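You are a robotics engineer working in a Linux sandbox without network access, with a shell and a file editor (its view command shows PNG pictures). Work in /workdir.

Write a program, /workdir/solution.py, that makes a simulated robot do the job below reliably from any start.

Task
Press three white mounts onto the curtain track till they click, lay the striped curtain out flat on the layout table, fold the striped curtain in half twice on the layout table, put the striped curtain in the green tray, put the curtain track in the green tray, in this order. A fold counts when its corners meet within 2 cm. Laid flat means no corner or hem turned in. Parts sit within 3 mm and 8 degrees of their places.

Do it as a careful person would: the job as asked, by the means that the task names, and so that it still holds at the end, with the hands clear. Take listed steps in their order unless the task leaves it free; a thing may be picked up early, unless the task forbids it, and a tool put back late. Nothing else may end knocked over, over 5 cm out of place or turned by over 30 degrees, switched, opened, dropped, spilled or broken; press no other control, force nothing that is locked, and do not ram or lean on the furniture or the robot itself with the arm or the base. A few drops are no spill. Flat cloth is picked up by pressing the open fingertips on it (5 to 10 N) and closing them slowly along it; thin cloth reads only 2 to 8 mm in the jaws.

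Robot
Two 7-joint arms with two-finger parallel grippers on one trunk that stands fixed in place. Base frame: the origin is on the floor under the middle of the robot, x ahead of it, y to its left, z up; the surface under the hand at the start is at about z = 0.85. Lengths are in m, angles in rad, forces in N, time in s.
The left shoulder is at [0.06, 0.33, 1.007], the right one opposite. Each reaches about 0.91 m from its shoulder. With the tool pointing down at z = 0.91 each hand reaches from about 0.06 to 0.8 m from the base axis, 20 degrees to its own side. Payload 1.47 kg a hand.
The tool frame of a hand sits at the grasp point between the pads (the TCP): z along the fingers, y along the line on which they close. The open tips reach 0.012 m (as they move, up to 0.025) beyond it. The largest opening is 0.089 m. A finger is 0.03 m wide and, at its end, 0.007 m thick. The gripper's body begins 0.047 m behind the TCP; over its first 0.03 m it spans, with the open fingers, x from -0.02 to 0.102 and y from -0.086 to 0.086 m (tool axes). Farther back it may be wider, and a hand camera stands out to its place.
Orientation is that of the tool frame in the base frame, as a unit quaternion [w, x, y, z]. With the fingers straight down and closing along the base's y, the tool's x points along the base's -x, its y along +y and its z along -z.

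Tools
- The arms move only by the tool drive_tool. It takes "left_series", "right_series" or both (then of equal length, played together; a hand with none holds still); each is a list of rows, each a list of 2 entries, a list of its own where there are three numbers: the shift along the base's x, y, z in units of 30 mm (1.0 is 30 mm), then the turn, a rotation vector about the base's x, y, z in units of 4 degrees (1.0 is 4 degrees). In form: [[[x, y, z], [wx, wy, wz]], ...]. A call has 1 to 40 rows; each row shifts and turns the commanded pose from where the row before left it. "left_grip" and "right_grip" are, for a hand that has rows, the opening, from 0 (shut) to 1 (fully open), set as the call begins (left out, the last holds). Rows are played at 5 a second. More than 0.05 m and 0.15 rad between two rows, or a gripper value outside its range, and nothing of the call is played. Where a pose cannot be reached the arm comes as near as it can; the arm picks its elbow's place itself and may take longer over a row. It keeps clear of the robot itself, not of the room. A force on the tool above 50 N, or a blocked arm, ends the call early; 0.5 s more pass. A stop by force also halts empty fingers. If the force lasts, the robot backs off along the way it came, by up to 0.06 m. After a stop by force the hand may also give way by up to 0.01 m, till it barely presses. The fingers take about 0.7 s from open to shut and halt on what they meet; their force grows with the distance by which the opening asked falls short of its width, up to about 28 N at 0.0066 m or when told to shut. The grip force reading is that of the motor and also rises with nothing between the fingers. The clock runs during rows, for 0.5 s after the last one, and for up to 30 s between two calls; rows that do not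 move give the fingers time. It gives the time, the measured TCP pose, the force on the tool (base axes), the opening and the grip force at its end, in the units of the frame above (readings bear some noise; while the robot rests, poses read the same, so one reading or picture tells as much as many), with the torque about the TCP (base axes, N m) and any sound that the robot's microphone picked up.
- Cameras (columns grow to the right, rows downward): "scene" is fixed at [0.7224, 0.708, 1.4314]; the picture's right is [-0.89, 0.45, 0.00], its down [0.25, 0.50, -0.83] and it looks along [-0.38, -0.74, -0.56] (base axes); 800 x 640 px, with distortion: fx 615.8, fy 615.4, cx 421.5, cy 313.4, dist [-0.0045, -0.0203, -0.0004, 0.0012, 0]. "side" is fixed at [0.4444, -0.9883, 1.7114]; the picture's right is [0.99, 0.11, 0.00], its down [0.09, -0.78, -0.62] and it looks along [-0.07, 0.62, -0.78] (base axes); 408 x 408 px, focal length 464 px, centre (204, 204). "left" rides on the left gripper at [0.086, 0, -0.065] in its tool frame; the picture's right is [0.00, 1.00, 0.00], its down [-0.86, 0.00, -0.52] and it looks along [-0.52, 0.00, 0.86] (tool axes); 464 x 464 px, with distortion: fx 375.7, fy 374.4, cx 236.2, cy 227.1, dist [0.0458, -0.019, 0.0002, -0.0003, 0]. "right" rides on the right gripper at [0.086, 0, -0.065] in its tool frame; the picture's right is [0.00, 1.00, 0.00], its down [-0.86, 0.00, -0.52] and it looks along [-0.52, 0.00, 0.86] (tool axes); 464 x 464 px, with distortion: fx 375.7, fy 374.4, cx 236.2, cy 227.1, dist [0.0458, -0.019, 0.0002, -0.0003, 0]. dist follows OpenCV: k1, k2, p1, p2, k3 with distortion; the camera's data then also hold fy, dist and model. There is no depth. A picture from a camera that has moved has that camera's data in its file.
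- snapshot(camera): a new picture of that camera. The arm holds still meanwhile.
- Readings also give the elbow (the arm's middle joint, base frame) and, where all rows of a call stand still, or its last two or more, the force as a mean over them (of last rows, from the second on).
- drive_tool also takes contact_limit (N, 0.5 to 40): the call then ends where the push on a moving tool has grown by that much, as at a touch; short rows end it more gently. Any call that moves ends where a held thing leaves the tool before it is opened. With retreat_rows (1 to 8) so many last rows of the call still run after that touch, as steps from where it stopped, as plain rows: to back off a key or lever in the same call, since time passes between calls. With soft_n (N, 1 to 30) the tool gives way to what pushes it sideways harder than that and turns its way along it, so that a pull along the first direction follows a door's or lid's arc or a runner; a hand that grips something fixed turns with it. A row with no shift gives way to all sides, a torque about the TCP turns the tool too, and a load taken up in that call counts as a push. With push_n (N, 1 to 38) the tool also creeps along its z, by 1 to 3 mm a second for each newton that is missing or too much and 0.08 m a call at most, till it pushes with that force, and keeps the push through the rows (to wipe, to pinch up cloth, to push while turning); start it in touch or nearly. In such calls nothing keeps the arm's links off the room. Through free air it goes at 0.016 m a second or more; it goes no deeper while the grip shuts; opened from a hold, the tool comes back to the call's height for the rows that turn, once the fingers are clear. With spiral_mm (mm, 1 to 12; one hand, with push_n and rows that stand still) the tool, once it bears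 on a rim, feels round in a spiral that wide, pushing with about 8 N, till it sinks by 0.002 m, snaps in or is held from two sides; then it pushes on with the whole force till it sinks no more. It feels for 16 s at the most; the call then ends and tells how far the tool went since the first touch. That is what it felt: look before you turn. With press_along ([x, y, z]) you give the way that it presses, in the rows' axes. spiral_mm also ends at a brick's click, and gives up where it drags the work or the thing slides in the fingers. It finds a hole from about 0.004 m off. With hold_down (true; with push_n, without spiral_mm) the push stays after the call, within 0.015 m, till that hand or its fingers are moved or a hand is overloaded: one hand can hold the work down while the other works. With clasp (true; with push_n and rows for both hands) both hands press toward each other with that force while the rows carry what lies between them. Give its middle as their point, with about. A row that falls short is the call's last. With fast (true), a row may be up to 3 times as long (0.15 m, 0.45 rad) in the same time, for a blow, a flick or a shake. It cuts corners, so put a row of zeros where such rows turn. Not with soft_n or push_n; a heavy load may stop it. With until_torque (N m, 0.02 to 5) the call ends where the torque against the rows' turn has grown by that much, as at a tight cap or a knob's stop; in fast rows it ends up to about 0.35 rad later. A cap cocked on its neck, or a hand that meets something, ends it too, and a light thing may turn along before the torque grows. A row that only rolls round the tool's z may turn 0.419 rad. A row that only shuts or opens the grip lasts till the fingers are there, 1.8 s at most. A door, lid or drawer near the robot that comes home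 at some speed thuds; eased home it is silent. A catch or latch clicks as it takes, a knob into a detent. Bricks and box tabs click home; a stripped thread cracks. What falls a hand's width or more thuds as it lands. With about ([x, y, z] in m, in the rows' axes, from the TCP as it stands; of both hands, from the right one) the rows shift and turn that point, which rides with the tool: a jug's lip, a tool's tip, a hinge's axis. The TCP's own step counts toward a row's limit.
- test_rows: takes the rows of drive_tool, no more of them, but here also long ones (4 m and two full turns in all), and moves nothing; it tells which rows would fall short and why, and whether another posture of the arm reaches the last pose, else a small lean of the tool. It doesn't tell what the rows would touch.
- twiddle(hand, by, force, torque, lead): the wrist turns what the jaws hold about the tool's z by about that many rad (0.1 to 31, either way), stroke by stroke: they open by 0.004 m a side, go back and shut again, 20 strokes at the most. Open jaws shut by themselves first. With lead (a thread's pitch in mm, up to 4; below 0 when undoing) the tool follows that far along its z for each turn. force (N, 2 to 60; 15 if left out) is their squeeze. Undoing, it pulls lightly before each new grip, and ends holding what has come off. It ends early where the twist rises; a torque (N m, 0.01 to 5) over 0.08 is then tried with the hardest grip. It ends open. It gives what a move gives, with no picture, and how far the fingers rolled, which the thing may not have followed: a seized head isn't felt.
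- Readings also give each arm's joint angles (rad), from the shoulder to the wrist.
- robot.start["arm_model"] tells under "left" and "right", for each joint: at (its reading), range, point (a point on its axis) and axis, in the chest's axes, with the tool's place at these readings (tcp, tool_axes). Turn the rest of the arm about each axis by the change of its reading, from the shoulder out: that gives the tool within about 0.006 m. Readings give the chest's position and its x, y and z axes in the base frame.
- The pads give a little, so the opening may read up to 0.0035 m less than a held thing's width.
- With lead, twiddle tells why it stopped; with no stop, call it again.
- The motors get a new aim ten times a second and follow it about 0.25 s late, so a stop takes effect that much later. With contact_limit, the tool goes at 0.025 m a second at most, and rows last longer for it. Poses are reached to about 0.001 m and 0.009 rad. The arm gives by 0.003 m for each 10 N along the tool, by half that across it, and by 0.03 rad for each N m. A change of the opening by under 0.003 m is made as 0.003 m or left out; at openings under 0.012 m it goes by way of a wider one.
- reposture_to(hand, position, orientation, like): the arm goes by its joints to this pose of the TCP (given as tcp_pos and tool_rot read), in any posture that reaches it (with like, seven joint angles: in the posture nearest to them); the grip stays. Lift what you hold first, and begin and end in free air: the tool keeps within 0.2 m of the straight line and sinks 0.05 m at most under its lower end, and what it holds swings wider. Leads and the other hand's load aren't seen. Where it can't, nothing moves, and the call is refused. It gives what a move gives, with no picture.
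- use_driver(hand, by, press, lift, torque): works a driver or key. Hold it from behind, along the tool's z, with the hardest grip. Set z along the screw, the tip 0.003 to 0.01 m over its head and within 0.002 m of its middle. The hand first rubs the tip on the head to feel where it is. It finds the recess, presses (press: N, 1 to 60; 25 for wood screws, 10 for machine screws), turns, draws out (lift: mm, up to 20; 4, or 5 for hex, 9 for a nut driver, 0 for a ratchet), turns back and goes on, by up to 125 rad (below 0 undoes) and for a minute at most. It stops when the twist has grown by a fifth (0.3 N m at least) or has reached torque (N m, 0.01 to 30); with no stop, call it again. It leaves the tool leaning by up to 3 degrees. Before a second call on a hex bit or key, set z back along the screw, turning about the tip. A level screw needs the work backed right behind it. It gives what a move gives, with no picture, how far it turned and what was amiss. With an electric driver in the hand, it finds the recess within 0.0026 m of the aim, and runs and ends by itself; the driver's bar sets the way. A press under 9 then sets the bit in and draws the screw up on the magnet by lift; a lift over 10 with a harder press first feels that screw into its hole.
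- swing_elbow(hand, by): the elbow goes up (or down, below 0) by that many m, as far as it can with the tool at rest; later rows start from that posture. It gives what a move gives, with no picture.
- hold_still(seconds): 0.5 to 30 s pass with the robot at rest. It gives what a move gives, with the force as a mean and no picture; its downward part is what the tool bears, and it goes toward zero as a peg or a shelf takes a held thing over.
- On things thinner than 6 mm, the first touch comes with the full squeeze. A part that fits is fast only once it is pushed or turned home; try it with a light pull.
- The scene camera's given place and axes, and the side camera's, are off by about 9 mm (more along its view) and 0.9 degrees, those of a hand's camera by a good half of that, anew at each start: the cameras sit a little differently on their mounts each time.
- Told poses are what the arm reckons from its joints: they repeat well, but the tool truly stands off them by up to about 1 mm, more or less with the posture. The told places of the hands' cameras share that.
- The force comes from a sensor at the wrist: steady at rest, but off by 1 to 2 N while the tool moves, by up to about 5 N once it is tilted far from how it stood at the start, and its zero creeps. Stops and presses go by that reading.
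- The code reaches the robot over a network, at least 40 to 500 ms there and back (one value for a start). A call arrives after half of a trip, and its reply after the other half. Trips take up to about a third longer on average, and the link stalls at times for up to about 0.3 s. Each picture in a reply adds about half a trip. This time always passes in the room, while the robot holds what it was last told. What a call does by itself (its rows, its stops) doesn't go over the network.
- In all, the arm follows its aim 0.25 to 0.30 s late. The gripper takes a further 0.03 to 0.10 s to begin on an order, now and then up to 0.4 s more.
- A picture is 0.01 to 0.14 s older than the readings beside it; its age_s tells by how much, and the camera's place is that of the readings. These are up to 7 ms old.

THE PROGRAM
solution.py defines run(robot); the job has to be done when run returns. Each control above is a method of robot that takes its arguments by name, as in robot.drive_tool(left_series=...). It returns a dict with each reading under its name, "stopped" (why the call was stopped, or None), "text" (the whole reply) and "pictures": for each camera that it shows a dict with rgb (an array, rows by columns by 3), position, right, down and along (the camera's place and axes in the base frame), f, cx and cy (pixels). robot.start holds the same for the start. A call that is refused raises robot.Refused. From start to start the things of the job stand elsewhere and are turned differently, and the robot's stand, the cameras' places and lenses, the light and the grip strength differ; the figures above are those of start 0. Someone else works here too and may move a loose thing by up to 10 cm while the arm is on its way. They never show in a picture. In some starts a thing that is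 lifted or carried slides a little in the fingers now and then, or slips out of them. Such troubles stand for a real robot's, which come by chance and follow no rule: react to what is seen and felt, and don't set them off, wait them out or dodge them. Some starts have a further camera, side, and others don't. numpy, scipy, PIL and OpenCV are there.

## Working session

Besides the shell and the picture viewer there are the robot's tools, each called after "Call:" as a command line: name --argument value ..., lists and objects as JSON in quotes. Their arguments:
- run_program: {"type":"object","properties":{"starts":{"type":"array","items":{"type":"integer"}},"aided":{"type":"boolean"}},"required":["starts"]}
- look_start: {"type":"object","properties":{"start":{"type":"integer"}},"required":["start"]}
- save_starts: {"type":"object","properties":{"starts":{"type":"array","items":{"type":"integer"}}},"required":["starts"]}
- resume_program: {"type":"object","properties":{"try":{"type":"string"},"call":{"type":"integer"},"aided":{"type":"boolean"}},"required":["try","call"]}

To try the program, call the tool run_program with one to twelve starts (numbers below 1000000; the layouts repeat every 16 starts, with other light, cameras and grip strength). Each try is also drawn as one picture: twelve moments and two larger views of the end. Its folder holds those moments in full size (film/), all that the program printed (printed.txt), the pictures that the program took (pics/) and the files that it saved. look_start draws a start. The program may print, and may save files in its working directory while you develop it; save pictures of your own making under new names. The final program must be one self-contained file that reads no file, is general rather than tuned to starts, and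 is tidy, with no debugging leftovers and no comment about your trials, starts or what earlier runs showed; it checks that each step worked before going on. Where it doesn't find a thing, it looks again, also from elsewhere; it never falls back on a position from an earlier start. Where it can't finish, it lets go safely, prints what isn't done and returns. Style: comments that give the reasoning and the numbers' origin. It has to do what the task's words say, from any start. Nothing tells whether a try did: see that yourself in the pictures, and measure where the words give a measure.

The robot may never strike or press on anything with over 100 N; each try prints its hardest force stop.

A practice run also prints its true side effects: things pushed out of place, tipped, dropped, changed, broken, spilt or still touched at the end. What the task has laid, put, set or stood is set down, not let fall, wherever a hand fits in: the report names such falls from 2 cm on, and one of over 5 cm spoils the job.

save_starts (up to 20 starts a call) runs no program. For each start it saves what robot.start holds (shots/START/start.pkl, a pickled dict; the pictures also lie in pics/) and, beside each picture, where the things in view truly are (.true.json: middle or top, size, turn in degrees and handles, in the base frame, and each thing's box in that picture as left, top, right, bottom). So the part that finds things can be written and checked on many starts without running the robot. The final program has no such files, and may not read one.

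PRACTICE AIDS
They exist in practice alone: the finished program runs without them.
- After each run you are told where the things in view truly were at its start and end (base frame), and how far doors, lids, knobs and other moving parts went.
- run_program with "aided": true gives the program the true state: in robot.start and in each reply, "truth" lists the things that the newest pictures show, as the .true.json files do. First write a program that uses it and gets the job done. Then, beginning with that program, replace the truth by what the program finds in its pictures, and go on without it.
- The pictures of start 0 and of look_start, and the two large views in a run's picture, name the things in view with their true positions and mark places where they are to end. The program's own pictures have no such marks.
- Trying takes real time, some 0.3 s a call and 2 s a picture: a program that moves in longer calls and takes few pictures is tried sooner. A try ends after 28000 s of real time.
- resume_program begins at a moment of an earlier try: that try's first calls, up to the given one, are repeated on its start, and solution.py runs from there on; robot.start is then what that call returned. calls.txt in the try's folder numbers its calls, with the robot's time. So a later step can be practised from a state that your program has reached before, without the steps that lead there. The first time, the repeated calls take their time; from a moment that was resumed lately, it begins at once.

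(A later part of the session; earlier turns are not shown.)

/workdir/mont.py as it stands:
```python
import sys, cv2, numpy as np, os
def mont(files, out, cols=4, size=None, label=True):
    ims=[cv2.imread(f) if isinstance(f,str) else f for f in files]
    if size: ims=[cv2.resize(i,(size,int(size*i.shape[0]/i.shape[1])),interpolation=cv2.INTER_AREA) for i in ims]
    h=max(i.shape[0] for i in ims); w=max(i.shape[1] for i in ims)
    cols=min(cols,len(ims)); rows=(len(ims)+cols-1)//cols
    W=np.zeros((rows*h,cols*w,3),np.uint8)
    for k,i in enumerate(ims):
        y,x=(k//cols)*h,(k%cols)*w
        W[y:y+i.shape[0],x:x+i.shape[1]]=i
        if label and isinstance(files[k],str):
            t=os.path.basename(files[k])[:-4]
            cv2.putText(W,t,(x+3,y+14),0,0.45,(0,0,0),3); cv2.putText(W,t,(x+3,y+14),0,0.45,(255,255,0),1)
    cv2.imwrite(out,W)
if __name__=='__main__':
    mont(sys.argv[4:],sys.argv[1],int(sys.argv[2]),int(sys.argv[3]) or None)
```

Call:
run_program --starts '[0,1,2,3,5,9,10,13,14]' --aided true

```text
start 0: the program ran to its end; ended at 136 s after 111 calls; force stops 0; side effects: none; picture: runs/004_start0/film.png
truly, at the start (base frame, m): curtain track middle [0.461, -0.178, 0.86], turned -17.0 degrees; track mount middle [0.642, 0.292, 0.861], turned -148.0 degrees; track mount middle [0.693, -0.101, 0.861], turned -2.0 degrees; track mount middle [0.687, 0.17, 0.861], turned -55.0 degrees; striped curtain middle [0.343, 0.159, 0.866], its own corners [[0.33, 0.263, 0.851], [0.237, 0.146, 0.857], [0.45, 0.076, 0.851], [0.456, 0.247, 0.851]], 25% lying open; layout table top [0.44, -0.2, 0.85], turned -90.0 degrees; green tray top [0.385, -0.58, 0.854], turned -90.0 degrees
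truly, at the end (base frame, m): curtain track middle [0.641, -0.531, 0.86], turned 90.0 degrees; track mount middle [0.642, -0.646, 0.873], turned -165.0 degrees; track mount middle [0.641, -0.531, 0.873], turned 47.0 degrees; track mount middle [0.585, 0.054, 0.861], turned 164.0 degrees; striped curtain middle [0.408, 0.027, 0.86], its own corners [[0.302, 0.177, 0.851], [0.303, 0.079, 0.851], [0.52, -0.162, 0.852], [0.545, 0.157, 0.851]], 43% lying open; layout table top [0.44, -0.2, 0.85], turned -90.0 degrees; green tray top [0.385, -0.58, 0.854], turned -90.0 degrees; kit tray middle [0.385, -0.58, 0.867], turned -90.0 degrees

start 1: the program ran to its end; ended at 156 s after 112 calls; force stops 0; side effects: none; picture: runs/004_start1/film.png
truly, at the start (base frame, m): curtain track middle [0.598, 0.0, 0.86], turned -118.0 degrees; track mount middle [0.696, 0.197, 0.861], turned -83.0 degrees; track mount middle [0.638, 0.317, 0.861], turned 95.0 degrees; track mount middle [0.628, 0.263, 0.861], turned -121.0 degrees; striped curtain middle [0.42, 0.329, 0.865], its own corners [[0.405, 0.436, 0.851], [0.309, 0.327, 0.851], [0.538, 0.25, 0.851], [0.475, 0.412, 0.854]], 27% lying open; layout table top [0.49, -0.05, 0.85], turned -90.0 degrees; green tray top [0.435, -0.43, 0.854], turned -90.0 degrees; kit tray middle [0.435, -0.43, 0.867], turned -90.0 degrees
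truly, at the end (base frame, m): curtain track middle [0.69, -0.38, 0.86], turned 90.0 degrees; track mount middle [0.69, -0.495, 0.873], turned -174.0 degrees; track mount middle [0.69, -0.38, 0.873], turned -10.0 degrees; track mount middle [0.691, -0.265, 0.873], turned 135.0 degrees; striped curtain middle [0.468, 0.141, 0.858], its own corners [[0.378, 0.337, 0.851], [0.367, 0.201, 0.851], [0.552, -0.069, 0.853], [0.638, 0.227, 0.851]], 49% lying open; layout table top [0.49, -0.05, 0.85], turned -90.0 degrees; green tray top [0.435, -0.43, 0.854], turned -90.0 degrees; kit tray middle [0.435, -0.43, 0.867], turned -90.0 degrees; lining carpet piece middle [0.502, -0.732, 0.851], its own corners [[0.38, -0.607, 0.854], [0.375, -0.845, 0.851], [0.616, -0.852, 0.852], [0.621, -0.613, 0.851]], 100% lying open

start 2: the program ran to its end; ended at 136 s after 112 calls; force stops 0; side effects: none; picture: runs/004_start2/film.png
truly, at the start (base frame, m): curtain track middle [0.623, -0.159, 0.86], turned 87.0 degrees; track mount middle [0.613, 0.039, 0.861], turned 8.0 degrees; track mount middle [0.697, -0.12, 0.861], turned -12.0 degrees; track mount middle [0.51, 0.138, 0.861], turned -68.0 degrees; striped curtain middle [0.315, 0.329, 0.869], its own corners [[0.294, 0.44, 0.851], [0.204, 0.316, 0.852], [0.415, 0.228, 0.851], [0.408, 0.413, 0.851]], 24% lying open; layout table top [0.44, -0.05, 0.85], turned -90.0 degrees; green tray top [0.385, -0.43, 0.854], turned -90.0 degrees; kit tray middle [0.385, -0.43, 0.867], turned -90.0 degrees
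truly, at the end (base frame, m): curtain track middle [0.64, -0.38, 0.86], turned 90.0 degrees; track mount middle [0.64, -0.495, 0.873], turned -46.0 degrees; track mount middle [0.64, -0.38, 0.873], turned -35.0 degrees; track mount middle [0.64, -0.265, 0.873], turned -120.0 degrees; striped curtain middle [0.418, 0.022, 0.858], its own corners [[0.305, 0.21, 0.851], [0.314, 0.053, 0.851], [0.487, -0.202, 0.851], [0.581, 0.156, 0.851]], 56% lying open; layout table top [0.44, -0.05, 0.85], turned -90.0 degrees; green tray top [0.385, -0.43, 0.854], turned -90.0 degrees; kit tray middle [0.385, -0.43, 0.867], turned -90.0 degrees; lining carpet piece middle [0.452, -0.732, 0.851], its own corners [[0.33, -0.607, 0.854], [0.325, -0.845, 0.851], [0.566, -0.852, 0.852], [0.571, -0.613, 0.851]], 100% lying open

start 3: the program ran to its end; ended at 49 s after 38 calls; force stops 1, the hardest at 50 N; side effects: none; picture: runs/004_start3/film.png
truly, at the start (base frame, m): curtain track middle [0.748, -0.176, 0.86], turned -77.0 degrees; track mount middle [0.738, 0.171, 0.861], turned -24.0 degrees; track mount middle [0.525, -0.139, 0.861], turned 91.0 degrees; track mount middle [0.64, -0.133, 0.861], turned 108.0 degrees; striped curtain middle [0.504, 0.218, 0.866], its own corners [[0.503, 0.311, 0.851], [0.395, 0.213, 0.851], [0.615, 0.116, 0.851], [0.593, 0.3, 0.851]], 25% lying open; layout table top [0.54, -0.15, 0.85], turned -90.0 degrees; green tray top [0.485, -0.53, 0.854], turned -90.0 degrees
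truly, at the end (base frame, m): curtain track middle [0.748, -0.176, 0.86], turned -77.0 degrees; track mount middle [0.738, 0.171, 0.861], turned -24.0 degrees; track mount middle [0.502, -0.177, 0.861], turned 45.0 degrees; track mount middle [0.64, -0.133, 0.861], turned 108.0 degrees; striped curtain middle [0.513, 0.04, 0.86], its own corners [[0.481, 0.199, 0.851], [0.423, 0.111, 0.851], [0.561, -0.179, 0.851], [0.691, 0.111, 0.851]], 44% lying open; layout table top [0.54, -0.15, 0.85], turned -90.0 degrees; green tray top [0.485, -0.53, 0.854], turned -90.0 degrees; kit tray middle [0.485, -0.53, 0.867], turned -90.0 degrees

start 5: the program ran to its end; ended at 164 s after 111 calls; force stops 0; side effects: none; picture: runs/004_start5/film.png
truly, at the start (base frame, m): curtain track middle [0.646, 0.013, 0.86], turned 75.0 degrees; track mount middle [0.45, -0.033, 0.861], turned 101.0 degrees; track mount middle [0.704, 0.223, 0.861], turned -139.0 degrees; track mount middle [0.41, 0.095, 0.861], turned -114.0 degrees; striped curtain middle [0.372, 0.22, 0.865], its own corners [[0.35, 0.332, 0.851], [0.257, 0.21, 0.851], [0.481, 0.146, 0.851], [0.459, 0.316, 0.851]], 28% lying open; layout table top [0.44, -0.15, 0.85], turned -90.0 degrees; green tray top [0.385, -0.53, 0.854], turned -90.0 degrees
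truly, at the end (base frame, m): curtain track middle [0.64, -0.48, 0.86], turned 90.0 degrees; track mount middle [0.64, -0.595, 0.874], turned 150.0 degrees; track mount middle [0.629, 0.109, 0.861], turned -151.0 degrees; track mount middle [0.479, -0.164, 0.861], turned -73.0 degrees; striped curtain middle [0.481, 0.097, 0.86], its own corners [[0.329, 0.217, 0.851], [0.378, 0.103, 0.851], [0.637, -0.015, 0.851], [0.538, 0.247, 0.851]], 40% lying open; layout table top [0.44, -0.15, 0.85], turned -90.0 degrees; green tray top [0.385, -0.53, 0.854], turned -90.0 degrees; kit tray middle [0.385, -0.53, 0.867], turned -90.0 degrees

start 9: the program ran to its end; ended at 165 s after 111 calls; force stops 0; side effects: none; picture: runs/004_start9/film.png
truly, at the start (base frame, m): curtain track middle [0.569, 0.241, 0.86], turned 2.0 degrees; track mount middle [0.608, 0.463, 0.861], turned 69.0 degrees; track mount middle [0.654, 0.336, 0.861], turned -9.0 degrees; track mount middle [0.622, -0.045, 0.861], turned -124.0 degrees; striped curtain middle [0.33, 0.374, 0.871], its own corners [[0.318, 0.487, 0.851], [0.221, 0.371, 0.851], [0.447, 0.327, 0.851], [0.392, 0.444, 0.851]], 23% lying open; layout table top [0.44, 0.0, 0.85], turned -90.0 degrees; green tray top [0.385, -0.38, 0.854], turned -90.0 degrees; van curtain middle [0.38, 0.749, 0.851], its own corners [[0.217, 0.959, 0.851], [0.217, 0.555, 0.851], [0.535, 0.547, 0.851], [0.534, 0.949, 0.851]], 100% lying open
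truly, at the end (base frame, m): curtain track middle [0.64, -0.33, 0.86], turned -90.0 degrees; track mount middle [0.64, -0.215, 0.874], turned -55.0 degrees; track mount middle [0.64, -0.33, 0.873], turned -116.0 degrees; track mount middle [0.638, 0.075, 0.861], turned 10.0 degrees; striped curtain middle [0.33, 0.374, 0.87], its own corners [[0.318, 0.487, 0.851], [0.221, 0.371, 0.851], [0.446, 0.33, 0.851], [0.392, 0.444, 0.851]], 23% lying open; layout table top [0.44, 0.0, 0.85], turned -90.0 degrees; green tray top [0.385, -0.38, 0.854], turned -90.0 degrees; kit tray middle [0.385, -0.38, 0.867], turned -90.0 degrees; lining carpet piece middle [0.452, -0.682, 0.851], its own corners [[0.33, -0.557, 0.854], [0.325, -0.795, 0.851], [0.566, -0.802, 0.852], [0.571, -0.563, 0.851]], 100% lying open

start 10: the program ran to its end; ended at 161 s after 111 calls; force stops 0; side effects: none; picture: runs/004_start10/film.png
truly, at the start (base frame, m): curtain track middle [0.658, -0.145, 0.86], turned -166.0 degrees; track mount middle [0.698, 0.057, 0.861], turned -150.0 degrees; track mount middle [0.616, 0.248, 0.861], turned 143.0 degrees; track mount middle [0.574, -0.012, 0.861], turned -86.0 degrees; striped curtain middle [0.457, 0.256, 0.868], its own corners [[0.441, 0.374, 0.851], [0.349, 0.249, 0.851], [0.572, 0.192, 0.851], [0.522, 0.348, 0.851]], 26% lying open; layout table top [0.54, -0.1, 0.85], turned -90.0 degrees; green tray top [0.485, -0.48, 0.854], turned -90.0 degrees
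truly, at the end (base frame, m): curtain track middle [0.741, -0.428, 0.86], turned -90.0 degrees; track mount middle [0.74, -0.313, 0.874], turned -79.0 degrees; track mount middle [0.622, 0.314, 0.861], turned 139.0 degrees; track mount middle [0.741, -0.543, 0.874], turned -6.0 degrees; striped curtain middle [0.5, 0.029, 0.859], its own corners [[0.437, 0.211, 0.851], [0.401, 0.113, 0.851], [0.564, -0.15, 0.851], [0.673, 0.095, 0.851]], 44% lying open; layout table top [0.54, -0.1, 0.85], turned -90.0 degrees; green tray top [0.485, -0.48, 0.854], turned -90.0 degrees; kit tray middle [0.485, -0.48, 0.867], turned -90.0 degrees

start 13: the program ran to its end; ended at 166 s after 110 calls; force stops 0; side effects: none; picture: runs/004_start13/film.png
truly, at the start (base frame, m): curtain track middle [0.63, -0.111, 0.86], turned 27.0 degrees; track mount middle [0.654, 0.393, 0.861], turned -122.0 degrees; track mount middle [0.686, 0.185, 0.861], turned 41.0 degrees; track mount middle [0.76, 0.304, 0.861], turned -19.0 degrees; striped curtain middle [0.378, 0.294, 0.868], its own corners [[0.379, 0.395, 0.851], [0.265, 0.29, 0.851], [0.478, 0.177, 0.851], [0.447, 0.368, 0.851]], 25% lying open; layout table top [0.49, -0.1, 0.85], turned -90.0 degrees; green tray top [0.435, -0.48, 0.854], turned -90.0 degrees; van curtain middle [0.43, 0.649, 0.851], its own corners [[0.267, 0.859, 0.851], [0.267, 0.455, 0.851], [0.585, 0.447, 0.851], [0.584, 0.849, 0.851]], 100% lying open
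truly, at the end (base frame, m): curtain track middle [0.691, -0.431, 0.86], turned 90.0 degrees; track mount middle [0.719, 0.359, 0.861], turned -133.0 degrees; track mount middle [0.691, -0.431, 0.873], turned 97.0 degrees; track mount middle [0.69, -0.316, 0.873], turned 34.0 degrees; striped curtain middle [0.471, 0.018, 0.862], its own corners [[0.377, 0.205, 0.851], [0.364, 0.063, 0.851], [0.59, -0.148, 0.851], [0.591, 0.141, 0.851]], 43% lying open; layout table top [0.49, -0.1, 0.85], turned -90.0 degrees; green tray top [0.435, -0.48, 0.854], turned -90.0 degrees; kit tray middle [0.435, -0.48, 0.867], turned -90.0 degrees; lining carpet piece middle [0.502, -0.782, 0.851], its own corners [[0.38, -0.657, 0.854], [0.375, -0.895, 0.851], [0.616, -0.902, 0.852], [0.621, -0.663, 0.851]], 100% lying open

start 14: the program ran to its end; ended at 151 s after 99 calls; force stops 0; side effects: none; picture: runs/004_start14/film.png
truly, at the start (base frame, m): curtain track middle [0.514, 0.087, 0.86], turned 142.0 degrees; track mount middle [0.774, 0.117, 0.861], turned -28.0 degrees; track mount middle [0.689, 0.384, 0.861], turned 57.0 degrees; track mount middle [0.637, -0.196, 0.861], turned -41.0 degrees; striped curtain middle [0.47, 0.355, 0.865], its own corners [[0.448, 0.466, 0.851], [0.362, 0.359, 0.858], [0.579, 0.295, 0.851], [0.556, 0.449, 0.851]], 29% lying open; layout table top [0.54, -0.05, 0.85], turned -90.0 degrees; green tray top [0.485, -0.43, 0.854], turned -90.0 degrees
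truly, at the end (base frame, m): curtain track middle [0.739, -0.38, 0.86], turned 90.0 degrees; track mount middle [0.739, -0.495, 0.873], turned -92.0 degrees; track mount middle [0.739, -0.38, 0.873], turned -29.0 degrees; track mount middle [0.733, -0.275, 0.873], turned -52.0 degrees; striped curtain middle [0.504, 0.032, 0.86], its own corners [[0.431, 0.226, 0.851], [0.415, 0.103, 0.851], [0.563, -0.172, 0.851], [0.664, 0.096, 0.851]], 45% lying open; layout table top [0.54, -0.05, 0.85], turned -90.0 degrees; green tray top [0.485, -0.43, 0.854], turned -90.0 degrees; kit tray middle [0.485, -0.43, 0.867], turned -90.0 degrees; lining carpet piece middle [0.552, -0.732, 0.851], its own corners [[0.43, -0.607, 0.854], [0.425, -0.845, 0.851], [0.666, -0.852, 0.852], [0.671, -0.613, 0.851]], 100% lying open
```

```bash
cd /workdir; ls runs runs/004_start0; ls -ld --time-style=full-iso runs/004*
```

```text
runs:
002_start0
003_start12
003_start4
004_start0
004_start1
004_start10
004_start13
004_start14
004_start2
004_start3
004_start5
004_start9

runs/004_start0:
calls.txt
film
film.png
log.txt
pics
printed.txt
solution.py
drwxr-xr-x 4 agent agent 4096 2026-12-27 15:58:39.734213238 +0000 runs/004_start0
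drwxr-xr-x 4 agent agent 4096 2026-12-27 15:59:13.682211979 +0000 runs/004_start1
drwxr-xr-x 4 agent agent 4096 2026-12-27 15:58:59.626212500 +0000 runs/004_start10
drwxr-xr-x 4 agent agent 4096 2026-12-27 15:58:42.094213151 +0000 runs/004_start13
drwxr-xr-x 4 agent agent 4096 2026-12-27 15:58:48.674212907 +0000 runs/004_start14
drwxr-xr-x 4 agent agent 4096 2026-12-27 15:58:10.682214316 +0000 runs/004_start2
drwxr-xr-x 4 agent agent 4096 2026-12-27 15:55:03.842221247 +0000 runs/004_start3
drwxr-xr-x 4 agent agent 4096 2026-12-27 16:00:40.470208759 +0000 runs/004_start5
drwxr-xr-x 4 agent agent 4096 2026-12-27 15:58:37.838213308 +0000 runs/004_start9
```

```bash
cd /workdir; head -1 runs/004_start0/log.txt; for s in 0 5 10; do echo == $s; grep -v -E "^\[\{|snapshot|^\[[0-9]+ drive_tool real [0-9.]+ sim [0-9.]+\] *$|CURTAIN" runs/004_start$s/log.txt | sed -e 's/the commanded pose.*//' | cut -c1-330 | sed -n '2,/CLOTH/p' | grep -v "^    left.*gf 0\.[01] " ; done
```

```text
/workdir/runs/004_start0
== 0
ASSEMBLY (np.float64(0.07), np.float64(0.4800000000000001), np.float64(-0.01999999999999999), np.float64(1.0471975511965976))
TRACK 0.13439035240356337 left [ 0.461  -0.178   0.8785] 2.844886680750757 [-0.  0.] [ 0.48   -0.02    0.8785] 4.1887902047863905
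    left [0.4615, -0.1791, 0.8795] yaw 163 lean [-0.  0.] F [0.0, 0.2, 0.1] w 0.0179 gf 27.9 j7 0.6 elb 1.197
[21 drive_tool real 1.6 sim 1.6] stopped in row 1 (left hand): the force on the tool changed by as much as was asked; 
    left [0.4806, -0.0208, 0.8793] yaw 240 lean [ 0. -0.] F [-0.2, -0.3, 0.1] w 0.0179 gf 28.4 j7 1.658 elb 1.2641
MOUNT left [0.642 0.292 0.879] 3.141592653589793 [-0.  0.]
    left [0.6416, 0.2921, 0.8794] yaw 180 lean [0. 0.] F [-0.1, -0.2, 0.3] w 0.0254 gf 27.5 j7 -0.065 elb 1.2429
    left [0.4234, -0.1194, 0.9028] yaw 132 lean [ 0. -0.] F [-0.1, 0.3, 0.2] w 0.0254 gf 27.8 j7 0.049 elb 1.254
target [ 0.42330267 -0.1202309   0.8914    ]
[36 drive_tool real 6.0 sim 3.4] stopped in row 3 (left hand): it sank and bears again, or is held from two sides; 
    left [0.425, -0.1195, 0.891] yaw 133 lean [-0. -0.] F [-1.0, 0.6, 2.4] w 0.0254 gf 27.8 j7 0.051 elb 1.251
MOUNT right [ 0.693 -0.101  0.879] 3.4033920413889422 [-0. -0.]
[45 swing_elbow real 2.1 sim 1.3] 
    right [0.6936, -0.103, 0.9288] yaw -165 lean [0. 0.] F [0.5, -0.5, -0.1] w 0.0889 gf 0.0 j7 -0.08 elb 1.1678
    right [0.6922, -0.0989, 0.8792] yaw -165 lean [0. 0.] F [-0.3, 0.4, 0.3] w 0.0257 gf 28.1 j7 -0.094 elb 1.163
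    right [0.4822, -0.0185, 0.9024] yaw -148 lean [ 0. -0.] F [0.0, 0.2, 0.2] w 0.0257 gf 27.9 j7 -0.026 elb 1.277
target [ 0.48213925 -0.01821161  0.8912    ]
[53 drive_tool real 5.4 sim 3.7] stopped in row 3 (right hand): it sank and bears again, or is held from two sides; 
    right [0.4826, -0.0193, 0.8911] yaw -148 lean [ 1. -0.] F [-0.1, -0.2, 1.8] w 0.0257 gf 28.1 j7 -0.028 elb 1.275
MOUNT left [0.687 0.17  0.879] 2.8797932657906435 [-0.  0.]
    left [0.6868, 0.1693, 0.8792] yaw 165 lean [ 0. -0.] F [-0.1, 0.1, 0.4] w 0.0257 gf 27.7 j7 -0.175 elb 1.1928
    left [0.5424, 0.0807, 0.9022] yaw 152 lean [-0. -0.] F [-0.4, 0.0, 0.1] w 0.0257 gf 27.9 j7 -0.119 elb 1.269
target [0.54214582 0.07995687 0.8912    ]
[69 drive_tool real 33.0 sim 15.3] stopped in row 3 (left hand): it sank and bears again, or is held from two sides; 
    left [0.5497, 0.077, 0.8869] yaw 152 lean [-1.  1.] F [-0.1, 0.1, 1.3] w 0.0254 gf 28.1 j7 -0.122 elb 1.2591
TRACK 0.43061454830783563 right [0.49642277 0.01923555 0.8785    ] 4.206243497306334 [-0. -0.] [ 0.64   -0.492   0.8785] 4.71238898038469
    right [0.4963, 0.0196, 0.8782] yaw -119 lean [-0.  0.] F [-0.1, 0.1, 0.4] w 0.0179 gf 27.6 j7 -0.571 elb 1.2541
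[83 drive_tool real 3.8 sim 1.6] stopped in row 1 (right hand): the force on the tool changed by as much as was asked; 
    right [0.6399, -0.4922, 0.8781] yaw -90 lean [0. 0.] F [-0.4, -0.4, 0.1] w 0.0179 gf 28.1 j7 -2.108 elb 1.219
CLOTH
== 5
ASSEMBLY (np.float64(0.07), np.float64(0.4800000000000001), np.float64(-0.1), np.float64(0.5235987755982988))
TRACK 0.07853981633974486 left [0.646  0.013  0.8785] 1.3089969389957472 [0. 0.] [ 0.48   -0.1     0.8785] 0.5235987755982988
    left [0.6481, 0.0119, 0.887] yaw 75 lean [ 0. -0.] F [-0.8, -0.1, 11.6] w 0.006 gf 26.9 j7 -1.511 elb 1.1698
[22 drive_tool real 2.0 sim 1.2] stopped in row 1 (left hand): the force on the tool changed by as much as was asked; 
    left [0.4785, -0.1016, 0.8869] yaw 30 lean [-0.  0.] F [0.4, -0.6, 0.6] w 0.006 gf 26.8 j7 -1.946 elb 1.233
MOUNT right [ 0.45  -0.033  0.879] 3.665191429188092 [-0. -0.]
    right [0.4498, -0.0325, 0.8785] yaw -150 lean [-0.  0.] F [-0.1, 0.0, 0.0] w 0.0255 gf 27.9 j7 -0.07 elb 1.2811
    right [0.3906, -0.1519, 0.9016] yaw -159 lean [ 0. -0.] F [-0.3, -0.2, -0.2] w 0.0255 gf 27.8 j7 0.414 elb 1.2922
target [ 0.39028817 -0.15197477  0.8905    ]
[37 drive_tool real 22.2 sim 17.8]  the right tool went since the first touch: [0.0007, 0.0004, 0.0]
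    right [0.3915, -0.1509, 0.8918] yaw -159 lean [0. 0.] F [-1.8, 0.9, 7.8] w 0.0255 gf 27.5 j7 0.374 elb 1.296
MOUNT left [0.704 0.223 0.879] 2.8797932657906435 [-0.  0.]
    left [0.7036, 0.2227, 0.8792] yaw 165 lean [-0.  0.] F [0.2, -0.3, 0.3] w 0.0253 gf 28.0 j7 -0.29 elb 1.183
[50 drive_tool real 2.5 sim 2.2] stopped in row 8 (left hand): the held thing left the tool; 
    left [0.4905, -0.0921, 0.9017] yaw 130 lean [0. 0.] F [-0.1, -0.1, 0.2] w 0.0 gf 22.5 j7 -0.202 elb 1.236
target [ 0.49100026 -0.09201607  0.8912    ]
[53 drive_tool real 28.6 sim 17.6]  the left tool went since the first touch: [0.0005, -0.0014, 0.0]
    left [0.4917, -0.0936, 0.8945] yaw 130 lean [ 0. -0.] F [1.6, 1.0, 9.2] w 0.0 gf 22.5 j7 -0.197 elb 1.2351
MOUNT left [0.41  0.095 0.879] 2.617993877991494 [-0.  0.]
    left [0.4105, 0.097, 0.8788] yaw 150 lean [-0.  0.] F [0.9, 3.3, 0.7] w 0.0255 gf 27.5 j7 0.077 elb 1.3019
    left [0.5838, -0.0395, 0.9014] yaw 148 lean [ 0. -0.] F [0.2, -0.2, 0.6] w 0.0255 gf 27.8 j7 -0.061 elb 1.205
target [ 0.58413429 -0.0407866   0.8908    ]
[69 drive_tool real 126.7 sim 17.4]  the left tool went since the first touch: [-0.0024, 0.0101, -0.0044]
    left [0.5819, -0.03, 0.8942] yaw 148 lean [-3. -2.] F [-2.2, -2.4, 8.3] w 0.0255 gf 27.6 j7 -0.103 elb 1.206
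TRACK 0.4812290966156711 right [ 0.44177417 -0.12113693  0.8785    ] 3.7000980142279785 [-0. -0.] [ 0.64   -0.518   0.8785] 4.71238898038469
    right [0.4413, -0.1215, 0.8776] yaw -148 lean [-0.  0.] F [-0.2, 0.0, -0.1] w 0.018 gf 28.5 j7 -0.079 elb 1.3001
[83 drive_tool real 2.9 sim 1.5] stopped in row 1 (right hand): the force on the tool changed by as much as was asked; 
    right [0.6407, -0.5177, 0.8803] yaw -90 lean [0. 0.] F [-0.7, -0.3, 0.8] w 0.018 gf 27.7 j7 -1.459 elb 1.1811
CLOTH
== 10
ASSEMBLY (np.float64(0.07), np.float64(0.4800000000000001), np.float64(0.04000000000000001), np.float64(0.2617993877991494))
TRACK 0.0017453292519943543 right [ 0.658  -0.145   0.8785] -2.897246558310587 [-0. -0.] [0.48   0.04   0.8785] 3.4033920413889427
    right [0.6587, -0.1454, 0.879] yaw -166 lean [1. 0.] F [-0.7, 0.2, 1.6] w 0.0179 gf 28.0 j7 -0.119 elb 1.2111
[21 drive_tool real 2.5 sim 1.5] stopped in row 1 (right hand): the force on the tool changed by as much as was asked; 
    right [0.4807, 0.0407, 0.8788] yaw -165 lean [1. 0.] F [-0.1, -0.5, 1.7] w 0.0179 gf 27.9 j7 0.351 elb 1.2561
MOUNT left [0.69610742 0.05809268 0.87878073] 2.617993877991494 [ 0.17320508 -0.1       ]
    left [0.6961, 0.0583, 0.8789] yaw 150 lean [10. -6.] F [0.2, 0.3, -0.1] w 0.0256 gf 27.7 j7 -0.487 elb 1.1689
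    left [0.588, 0.0726, 0.9014] yaw 147 lean [10. -6.] F [0.0, 0.2, 0.1] w 0.0256 gf 28.2 j7 -0.515 elb 1.247
target [0.58824955 0.07215849 0.8909    ]
[36 drive_tool real 22.3 sim 17.8]  the left tool went since the first touch: [0.0008, 0.0003, -0.0001]
    left [0.59, 0.0723, 0.8918] yaw 147 lean [10. -6.] F [-1.0, 0.0, 9.4] w 0.0256 gf 28.0 j7 -0.511 elb 1.2478
MOUNT left [0.616 0.248 0.879] 2.8797932657906435 [-0.  0.]
    left [0.6159, 0.2477, 0.8794] yaw 165 lean [-0. -0.] F [-0.2, 0.1, -0.1] w 0.0 gf 23.0 j7 -0.482 elb 1.2299
    left [0.4804, 0.0418, 0.9029] yaw 139 lean [-0.  0.] F [0.0, 0.3, 0.3] w 0.0 gf 23.1 j7 -0.351 elb 1.274
target [0.48127841 0.04177439 0.8914    ]
[52 drive_tool real 30.3 sim 17.6]  the left tool went since the first touch: [-0.0007, -0.0005, -0.0002]
    left [0.4808, 0.0404, 0.8942] yaw 138 lean [ 0. -0.] F [-2.1, -0.9, 8.5] w 0.0 gf 22.0 j7 -0.354 elb 1.274
MOUNT right [ 0.574 -0.012  0.879] 3.665191429188092 [-0. -0.]
    right [0.574, -0.0125, 0.8784] yaw -150 lean [ 0. -0.] F [-0.1, -0.1, 0.2] w 0.0256 gf 27.4 j7 -0.175 elb 1.2229
    right [0.3814, 0.0202, 0.902] yaw -134 lean [ 0. -0.] F [-0.1, -0.2, -0.3] w 0.0256 gf 27.9 j7 -0.016 elb 1.2941
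target [0.38105656 0.01975524 0.8904    ]
[68 drive_tool real 23.7 sim 10.7] stopped in row 3 (right hand): it sank and bears again, or is held from two sides; 
    right [0.3834, 0.0158, 0.8912] yaw -134 lean [1. 0.] F [-0.2, -0.2, 0.9] w 0.0252 gf 27.3 j7 -0.024 elb 1.2932
TRACK 0.7091543646475805 right [0.52452794 0.05447422 0.8809    ] -2.8623399732707004 [-0.19225234 -0.05512747] [ 0.74   -0.392   0.8809] 4.71238898038469
    right [0.5257, 0.0546, 0.8814] yaw -164 lean [-11.  -3.] F [-0.2, -0.4, 0.0] w 0.0179 gf 27.9 j7 0.194 elb 1.19
[82 drive_tool real 3.0 sim 1.5] stopped in row 1 (right hand): the force on the tool changed by as much as was asked; 
    right [0.7406, -0.3912, 0.8815] yaw -90 lean [  0. -12.] F [-0.4, 0.0, 0.1] w 0.0179 gf 27.9 j7 -1.691 elb 1.1539
CLOTH
```

```bash
cd /workdir; grep -h -i -E "click|sound|thud|hear" runs/004_start*/log.txt | cut -c1-420 | sed -e 's/the commanded pose is now the measured one//' | head -12; grep -E "stopped|50 N" runs/004_start3/log.txt | cut -c1-300;  P=""; for s in 0 1 2 3 10 13 14 5; do P="$P $(ls runs/004_start$s/pics/*_left.png | tail -5 | sed -n '1p;3p;5p')"; done; python3 mont.py view/m.png 6 320 $P
```

```text
[36 drive_tool real 6.0 sim 3.4] stopped in row 3 (left hand): it sank and bears again, or is held from two sides;  the left tool went since the first touch: [0.0011, 0.0011, -0.0065] heard: snap
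[53 drive_tool real 5.4 sim 3.7] stopped in row 3 (right hand): it sank and bears again, or is held from two sides;  the right tool went since the first touch: [0.0001, -0.0012, -0.008] heard: snap
[37 drive_tool real 7.9 sim 4.5] stopped in row 3 (left hand): it sank and bears again, or is held from two sides;  the left tool went since the first touch: [-0.0009, -0.0012, -0.0058] heard: snap
[53 drive_tool real 9.5 sim 4.0] stopped in row 3 (left hand): it sank and bears again, or is held from two sides;  the left tool went since the first touch: [-0.0004, -0.0001, -0.0065] heard: snap
[69 drive_tool real 20.5 sim 8.2] stopped in row 3 (left hand): it sank and bears again, or is held from two sides;  the left tool went since the first touch: [-0.0062, 0.0011, -0.0081] heard: snap
[52 drive_tool real 12.4 sim 4.1] stopped in row 3 (left hand): it sank and bears again, or is held from two sides;  the left tool went since the first touch: [-0.0018, 0.0002, -0.0079] heard: snap
[68 drive_tool real 10.7 sim 4.9] stopped in row 3 (left hand): it sank and bears again, or is held from two sides;  the left tool went since the first touch: [-0.0029, 0.0007, -0.0081] heard: snap
[25 drive_tool real 5.7 sim 4.7] stopped in row 3 (left hand): it sank and bears again, or is held from two sides;  the left tool went since the first touch: [-0.0002, -0.0002, -0.0065] heard: snap
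[41 drive_tool real 6.2 sim 3.5] stopped in row 3 (left hand): it sank and bears again, or is held from two sides;  the left tool went since the first touch: [-0.001, 0.0009, -0.0076] heard: snap
[37 drive_tool real 4.1 sim 3.2] stopped in row 3 (left hand): it sank and bears again, or is held from two sides;  the left tool went since the first touch: [0.0003, 0.0005, -0.0061] heard: snap
[54 drive_tool real 5.9 sim 3.5] stopped in row 3 (right hand): it sank and bears again, or is held from two sides;  the right tool went since the first touch: [-0.0001, 0.0002, -0.0077] heard: snap
[70 drive_tool real 7.6 sim 4.1] stopped in row 3 (left hand): it sank and bears again, or is held from two sides;  the left tool went since the first touch: [-0.0015, 0.0013, -0.0086] heard: snap
[21 drive_tool real 13.8 sim 3.0] stopped in row 11 (left hand): the force on the tool passed its limit at 50 N (the readings are from after the stop); the commanded pose is now the measured one stops so far: 1, the hardest at 50 N
[23 drive_tool real 3.6 sim 2.1]  stops so far: 1, the hardest at 50 N
[24 drive_tool real 2.5 sim 1.2]  stops so far: 1, the hardest at 50 N
[25 drive_tool real 0.9 sim 0.8]  stops so far: 1, the hardest at 50 N
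[26 drive_tool real 1.9 sim 2.0]  stops so far: 1, the hardest at 50 N
[28 drive_tool real 1.9 sim 2.5]  stops so far: 1, the hardest at 50 N
[29 drive_tool real 2.0 sim 1.1]  stops so far: 1, the hardest at 50 N
[30 drive_tool real 1.4 sim 1.0]  stops so far: 1, the hardest at 50 N
[31 drive_tool real 4.2 sim 1.4]  stops so far: 1, the hardest at 50 N
[32 drive_tool real 4.0 sim 2.6]  stops so far: 1, the hardest at 50 N
[34 drive_tool real 1.5 sim 1.1]  stops so far: 1, the hardest at 50 N
[35 drive_tool real 1.7 sim 1.2]  stops so far: 1, the hardest at 50 N
[36 drive_tool real 0.9 sim 0.7]  stops so far: 1, the hardest at 50 N
[37 drive_tool real 3.0 sim 2.3]  stops so far: 1, the hardest at 50 N
```

View /workdir/view/m.png

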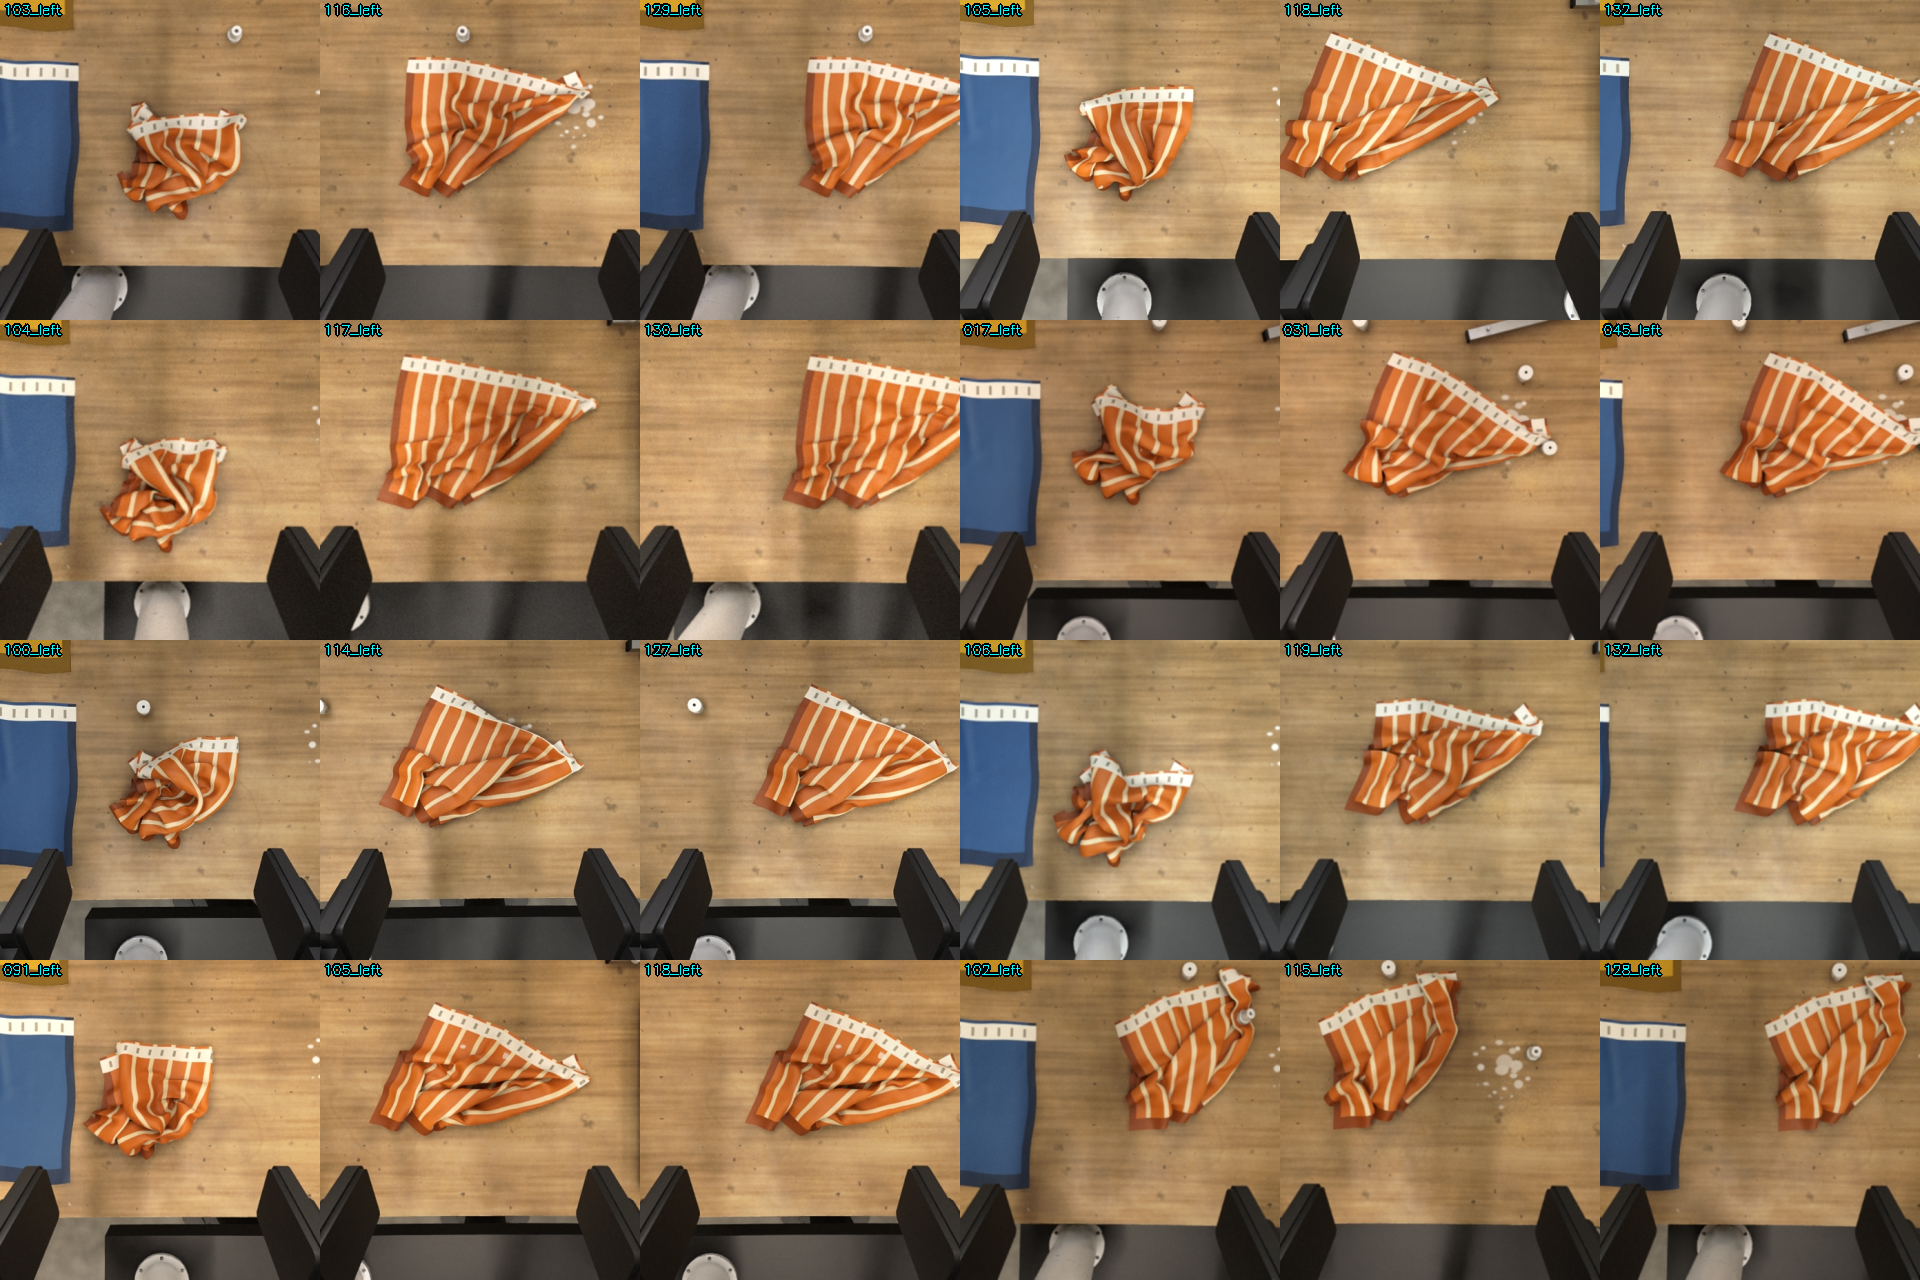

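```bash
cd /workdir; sed -n '/CLOTH/,$p' runs/004_start0/log.txt | cut -c1-200 | grep -v snapshot; sed -n '14,32p' runs/004_start3/log.txt | cut -c1-200; P=""; for s in 0 1 2 10; do P="$P $(ls runs/004_start$s/pics/*_left.png | tail -5 | sed -n '2p;4p')"; done; python3 mont.py view/m.png 4 320 $P
```

```text
CLOTH
[87 drive_tool real 1.8 sim 1.2] 
[88 drive_tool real 3.5 sim 2.2] 
   CURTAIN [[0.33, 0.263, 0.851], [0.237, 0.146, 0.857], [0.45, 0.076, 0.851], [0.456, 0.247, 0.851]] top 0.907 open 0.25
[90 drive_tool real 2.7 sim 2.3] 
[91 drive_tool real 1.4 sim 1.0] 
[92 drive_tool real 4.4 sim 1.3] 
    left [0.4201, 0.039, 0.879] yaw 90 lean [ 0. -0.] F [-0.4, -0.1, -0.3] w 0.0347 gf 0.0 j7 -0.904 elb 1.2941
[93 drive_tool real 10.7 sim 2.0] 
    left [0.4208, 0.0382, 0.8775] yaw 90 lean [ 0. -0.] F [-1.6, 0.7, 7.1] w 0.002 gf 27.9 j7 -0.902 elb 1.294
[94 drive_tool real 16.4 sim 2.4] 
    left [0.4798, -0.1689, 0.8964] yaw 90 lean [ 0. -0.] F [0.3, -0.2, -0.1] w 0.002 gf 27.3 j7 -0.705 elb 1.199
   CURTAIN [[0.302, 0.176, 0.851], [0.303, 0.079, 0.851], [0.509, -0.168, 0.851], [0.544, 0.157, 0.851]] top 0.903 open 0.42
[96 drive_tool real 3.7 sim 1.1] 
[97 drive_tool real 4.8 sim 1.8] 
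[98 drive_tool real 1.1 sim 1.0] 
[99 drive_tool real 4.1 sim 2.8] 
   CURTAIN [[0.302, 0.177, 0.851], [0.303, 0.079, 0.851], [0.52, -0.162, 0.852], [0.544, 0.157, 0.851]] top 0.902 open 0.43
[101 drive_tool real 2.6 sim 2.2] 
[102 drive_tool real 1.0 sim 1.0] 
[103 drive_tool real 2.6 sim 1.3] 
    left [0.522, 0.141, 0.8789] yaw 270 lean [0. 0.] F [-0.5, 0.2, 0.3] w 0.0347 gf 0.0 j7 1.885 elb 1.2829
[104 drive_tool real 6.6 sim 1.6] 
    left [0.5228, 0.1403, 0.8756] yaw 270 lean [0. 0.] F [-1.8, 0.6, 6.7] w 0.0 gf 22.9 j7 1.881 elb 1.282
[105 drive_tool real 3.8 sim 2.4] 
    left [0.542, 0.3605, 0.8956] yaw 270 lean [0. 0.] F [-0.6, -0.1, -0.3] w 0.0 gf 22.6 j7 1.436 elb 1.29
   CURTAIN [[0.302, 0.177, 0.851], [0.303, 0.079, 0.851], [0.52, -0.162, 0.852], [0.545, 0.157, 0.851]] top 0.902 open 0.43
[107 drive_tool real 1.7 sim 1.1] 
[108 drive_tool real 1.7 sim 1.1] 
[109 drive_tool real 1.0 sim 1.0] 
[110 drive_tool real 3.4 sim 2.1] 
   CURTAIN [[0.302, 0.177, 0.851], [0.303, 0.079, 0.851], [0.52, -0.162, 0.852], [0.545, 0.157, 0.851]] top 0.902 open 0.43
[13 snapshot real 1.1 sim 0.0] 
[14 snapshot real 1.9 sim 0.0] 
ASSEMBLY (np.float64(0.07), np.float64(0.4800000000000001), np.float64(0.020000000000000018), np.float64(2.8797932657906435))
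CLOTH
[15 drive_tool real 3.1 sim 3.2] 
[16 snapshot real 1.2 sim 0.0] 
   CURTAIN [[0.503, 0.311, 0.851], [0.395, 0.213, 0.851], [0.615, 0.116, 0.851], [0.593, 0.3, 0.851]] top 0.906 open 0.25
[17 drive_tool real 3.0 sim 3.1] 
[18 drive_tool real 2.3 sim 1.1] 
[19 drive_tool real 3.8 sim 1.3] 
    left [0.5735, 0.0983, 0.8788] yaw 90 lean [-0.  0.] F [0.0, -0.1, -0.2] w 0.0348 gf 0.0 j7 -1.304 elb 1.2519
[20 drive_tool real 33.4 sim 6.0] 
    left [0.5753, 0.0973, 0.8769] yaw 90 lean [ 0. -0.] F [-0.5, 0.0, 7.3] w 0.0063 gf 9.0 j7 -1.311 elb 1.251
[21 drive_tool real 13.8 sim 3.0] stopped in row 11 (left hand): the force on the tool passed its limit at 50 N (the readings are from after the stop); the commanded pose is now the measured one stops
    left [0.5206, -0.1578, 0.8965] yaw 90 lean [ 0. -0.] F [0.0, 0.2, 1.3] w 0.0021 gf 25.0 j7 -0.871 elb 1.1719
[22 snapshot real 1.5 sim 0.0] 
   CURTAIN [[0.481, 0.199, 0.851], [0.423, 0.111, 0.851], [0.554, -0.182, 0.851], [0.69, 0.111, 0.851]] top 0.893 open 0.43
[23 drive_tool real 3.6 sim 2.1]  stops so far: 1, the hardest at 50 N
[24 drive_tool real 2.5 sim 1.2]  stops so far: 1, the hardest at 50 N
```

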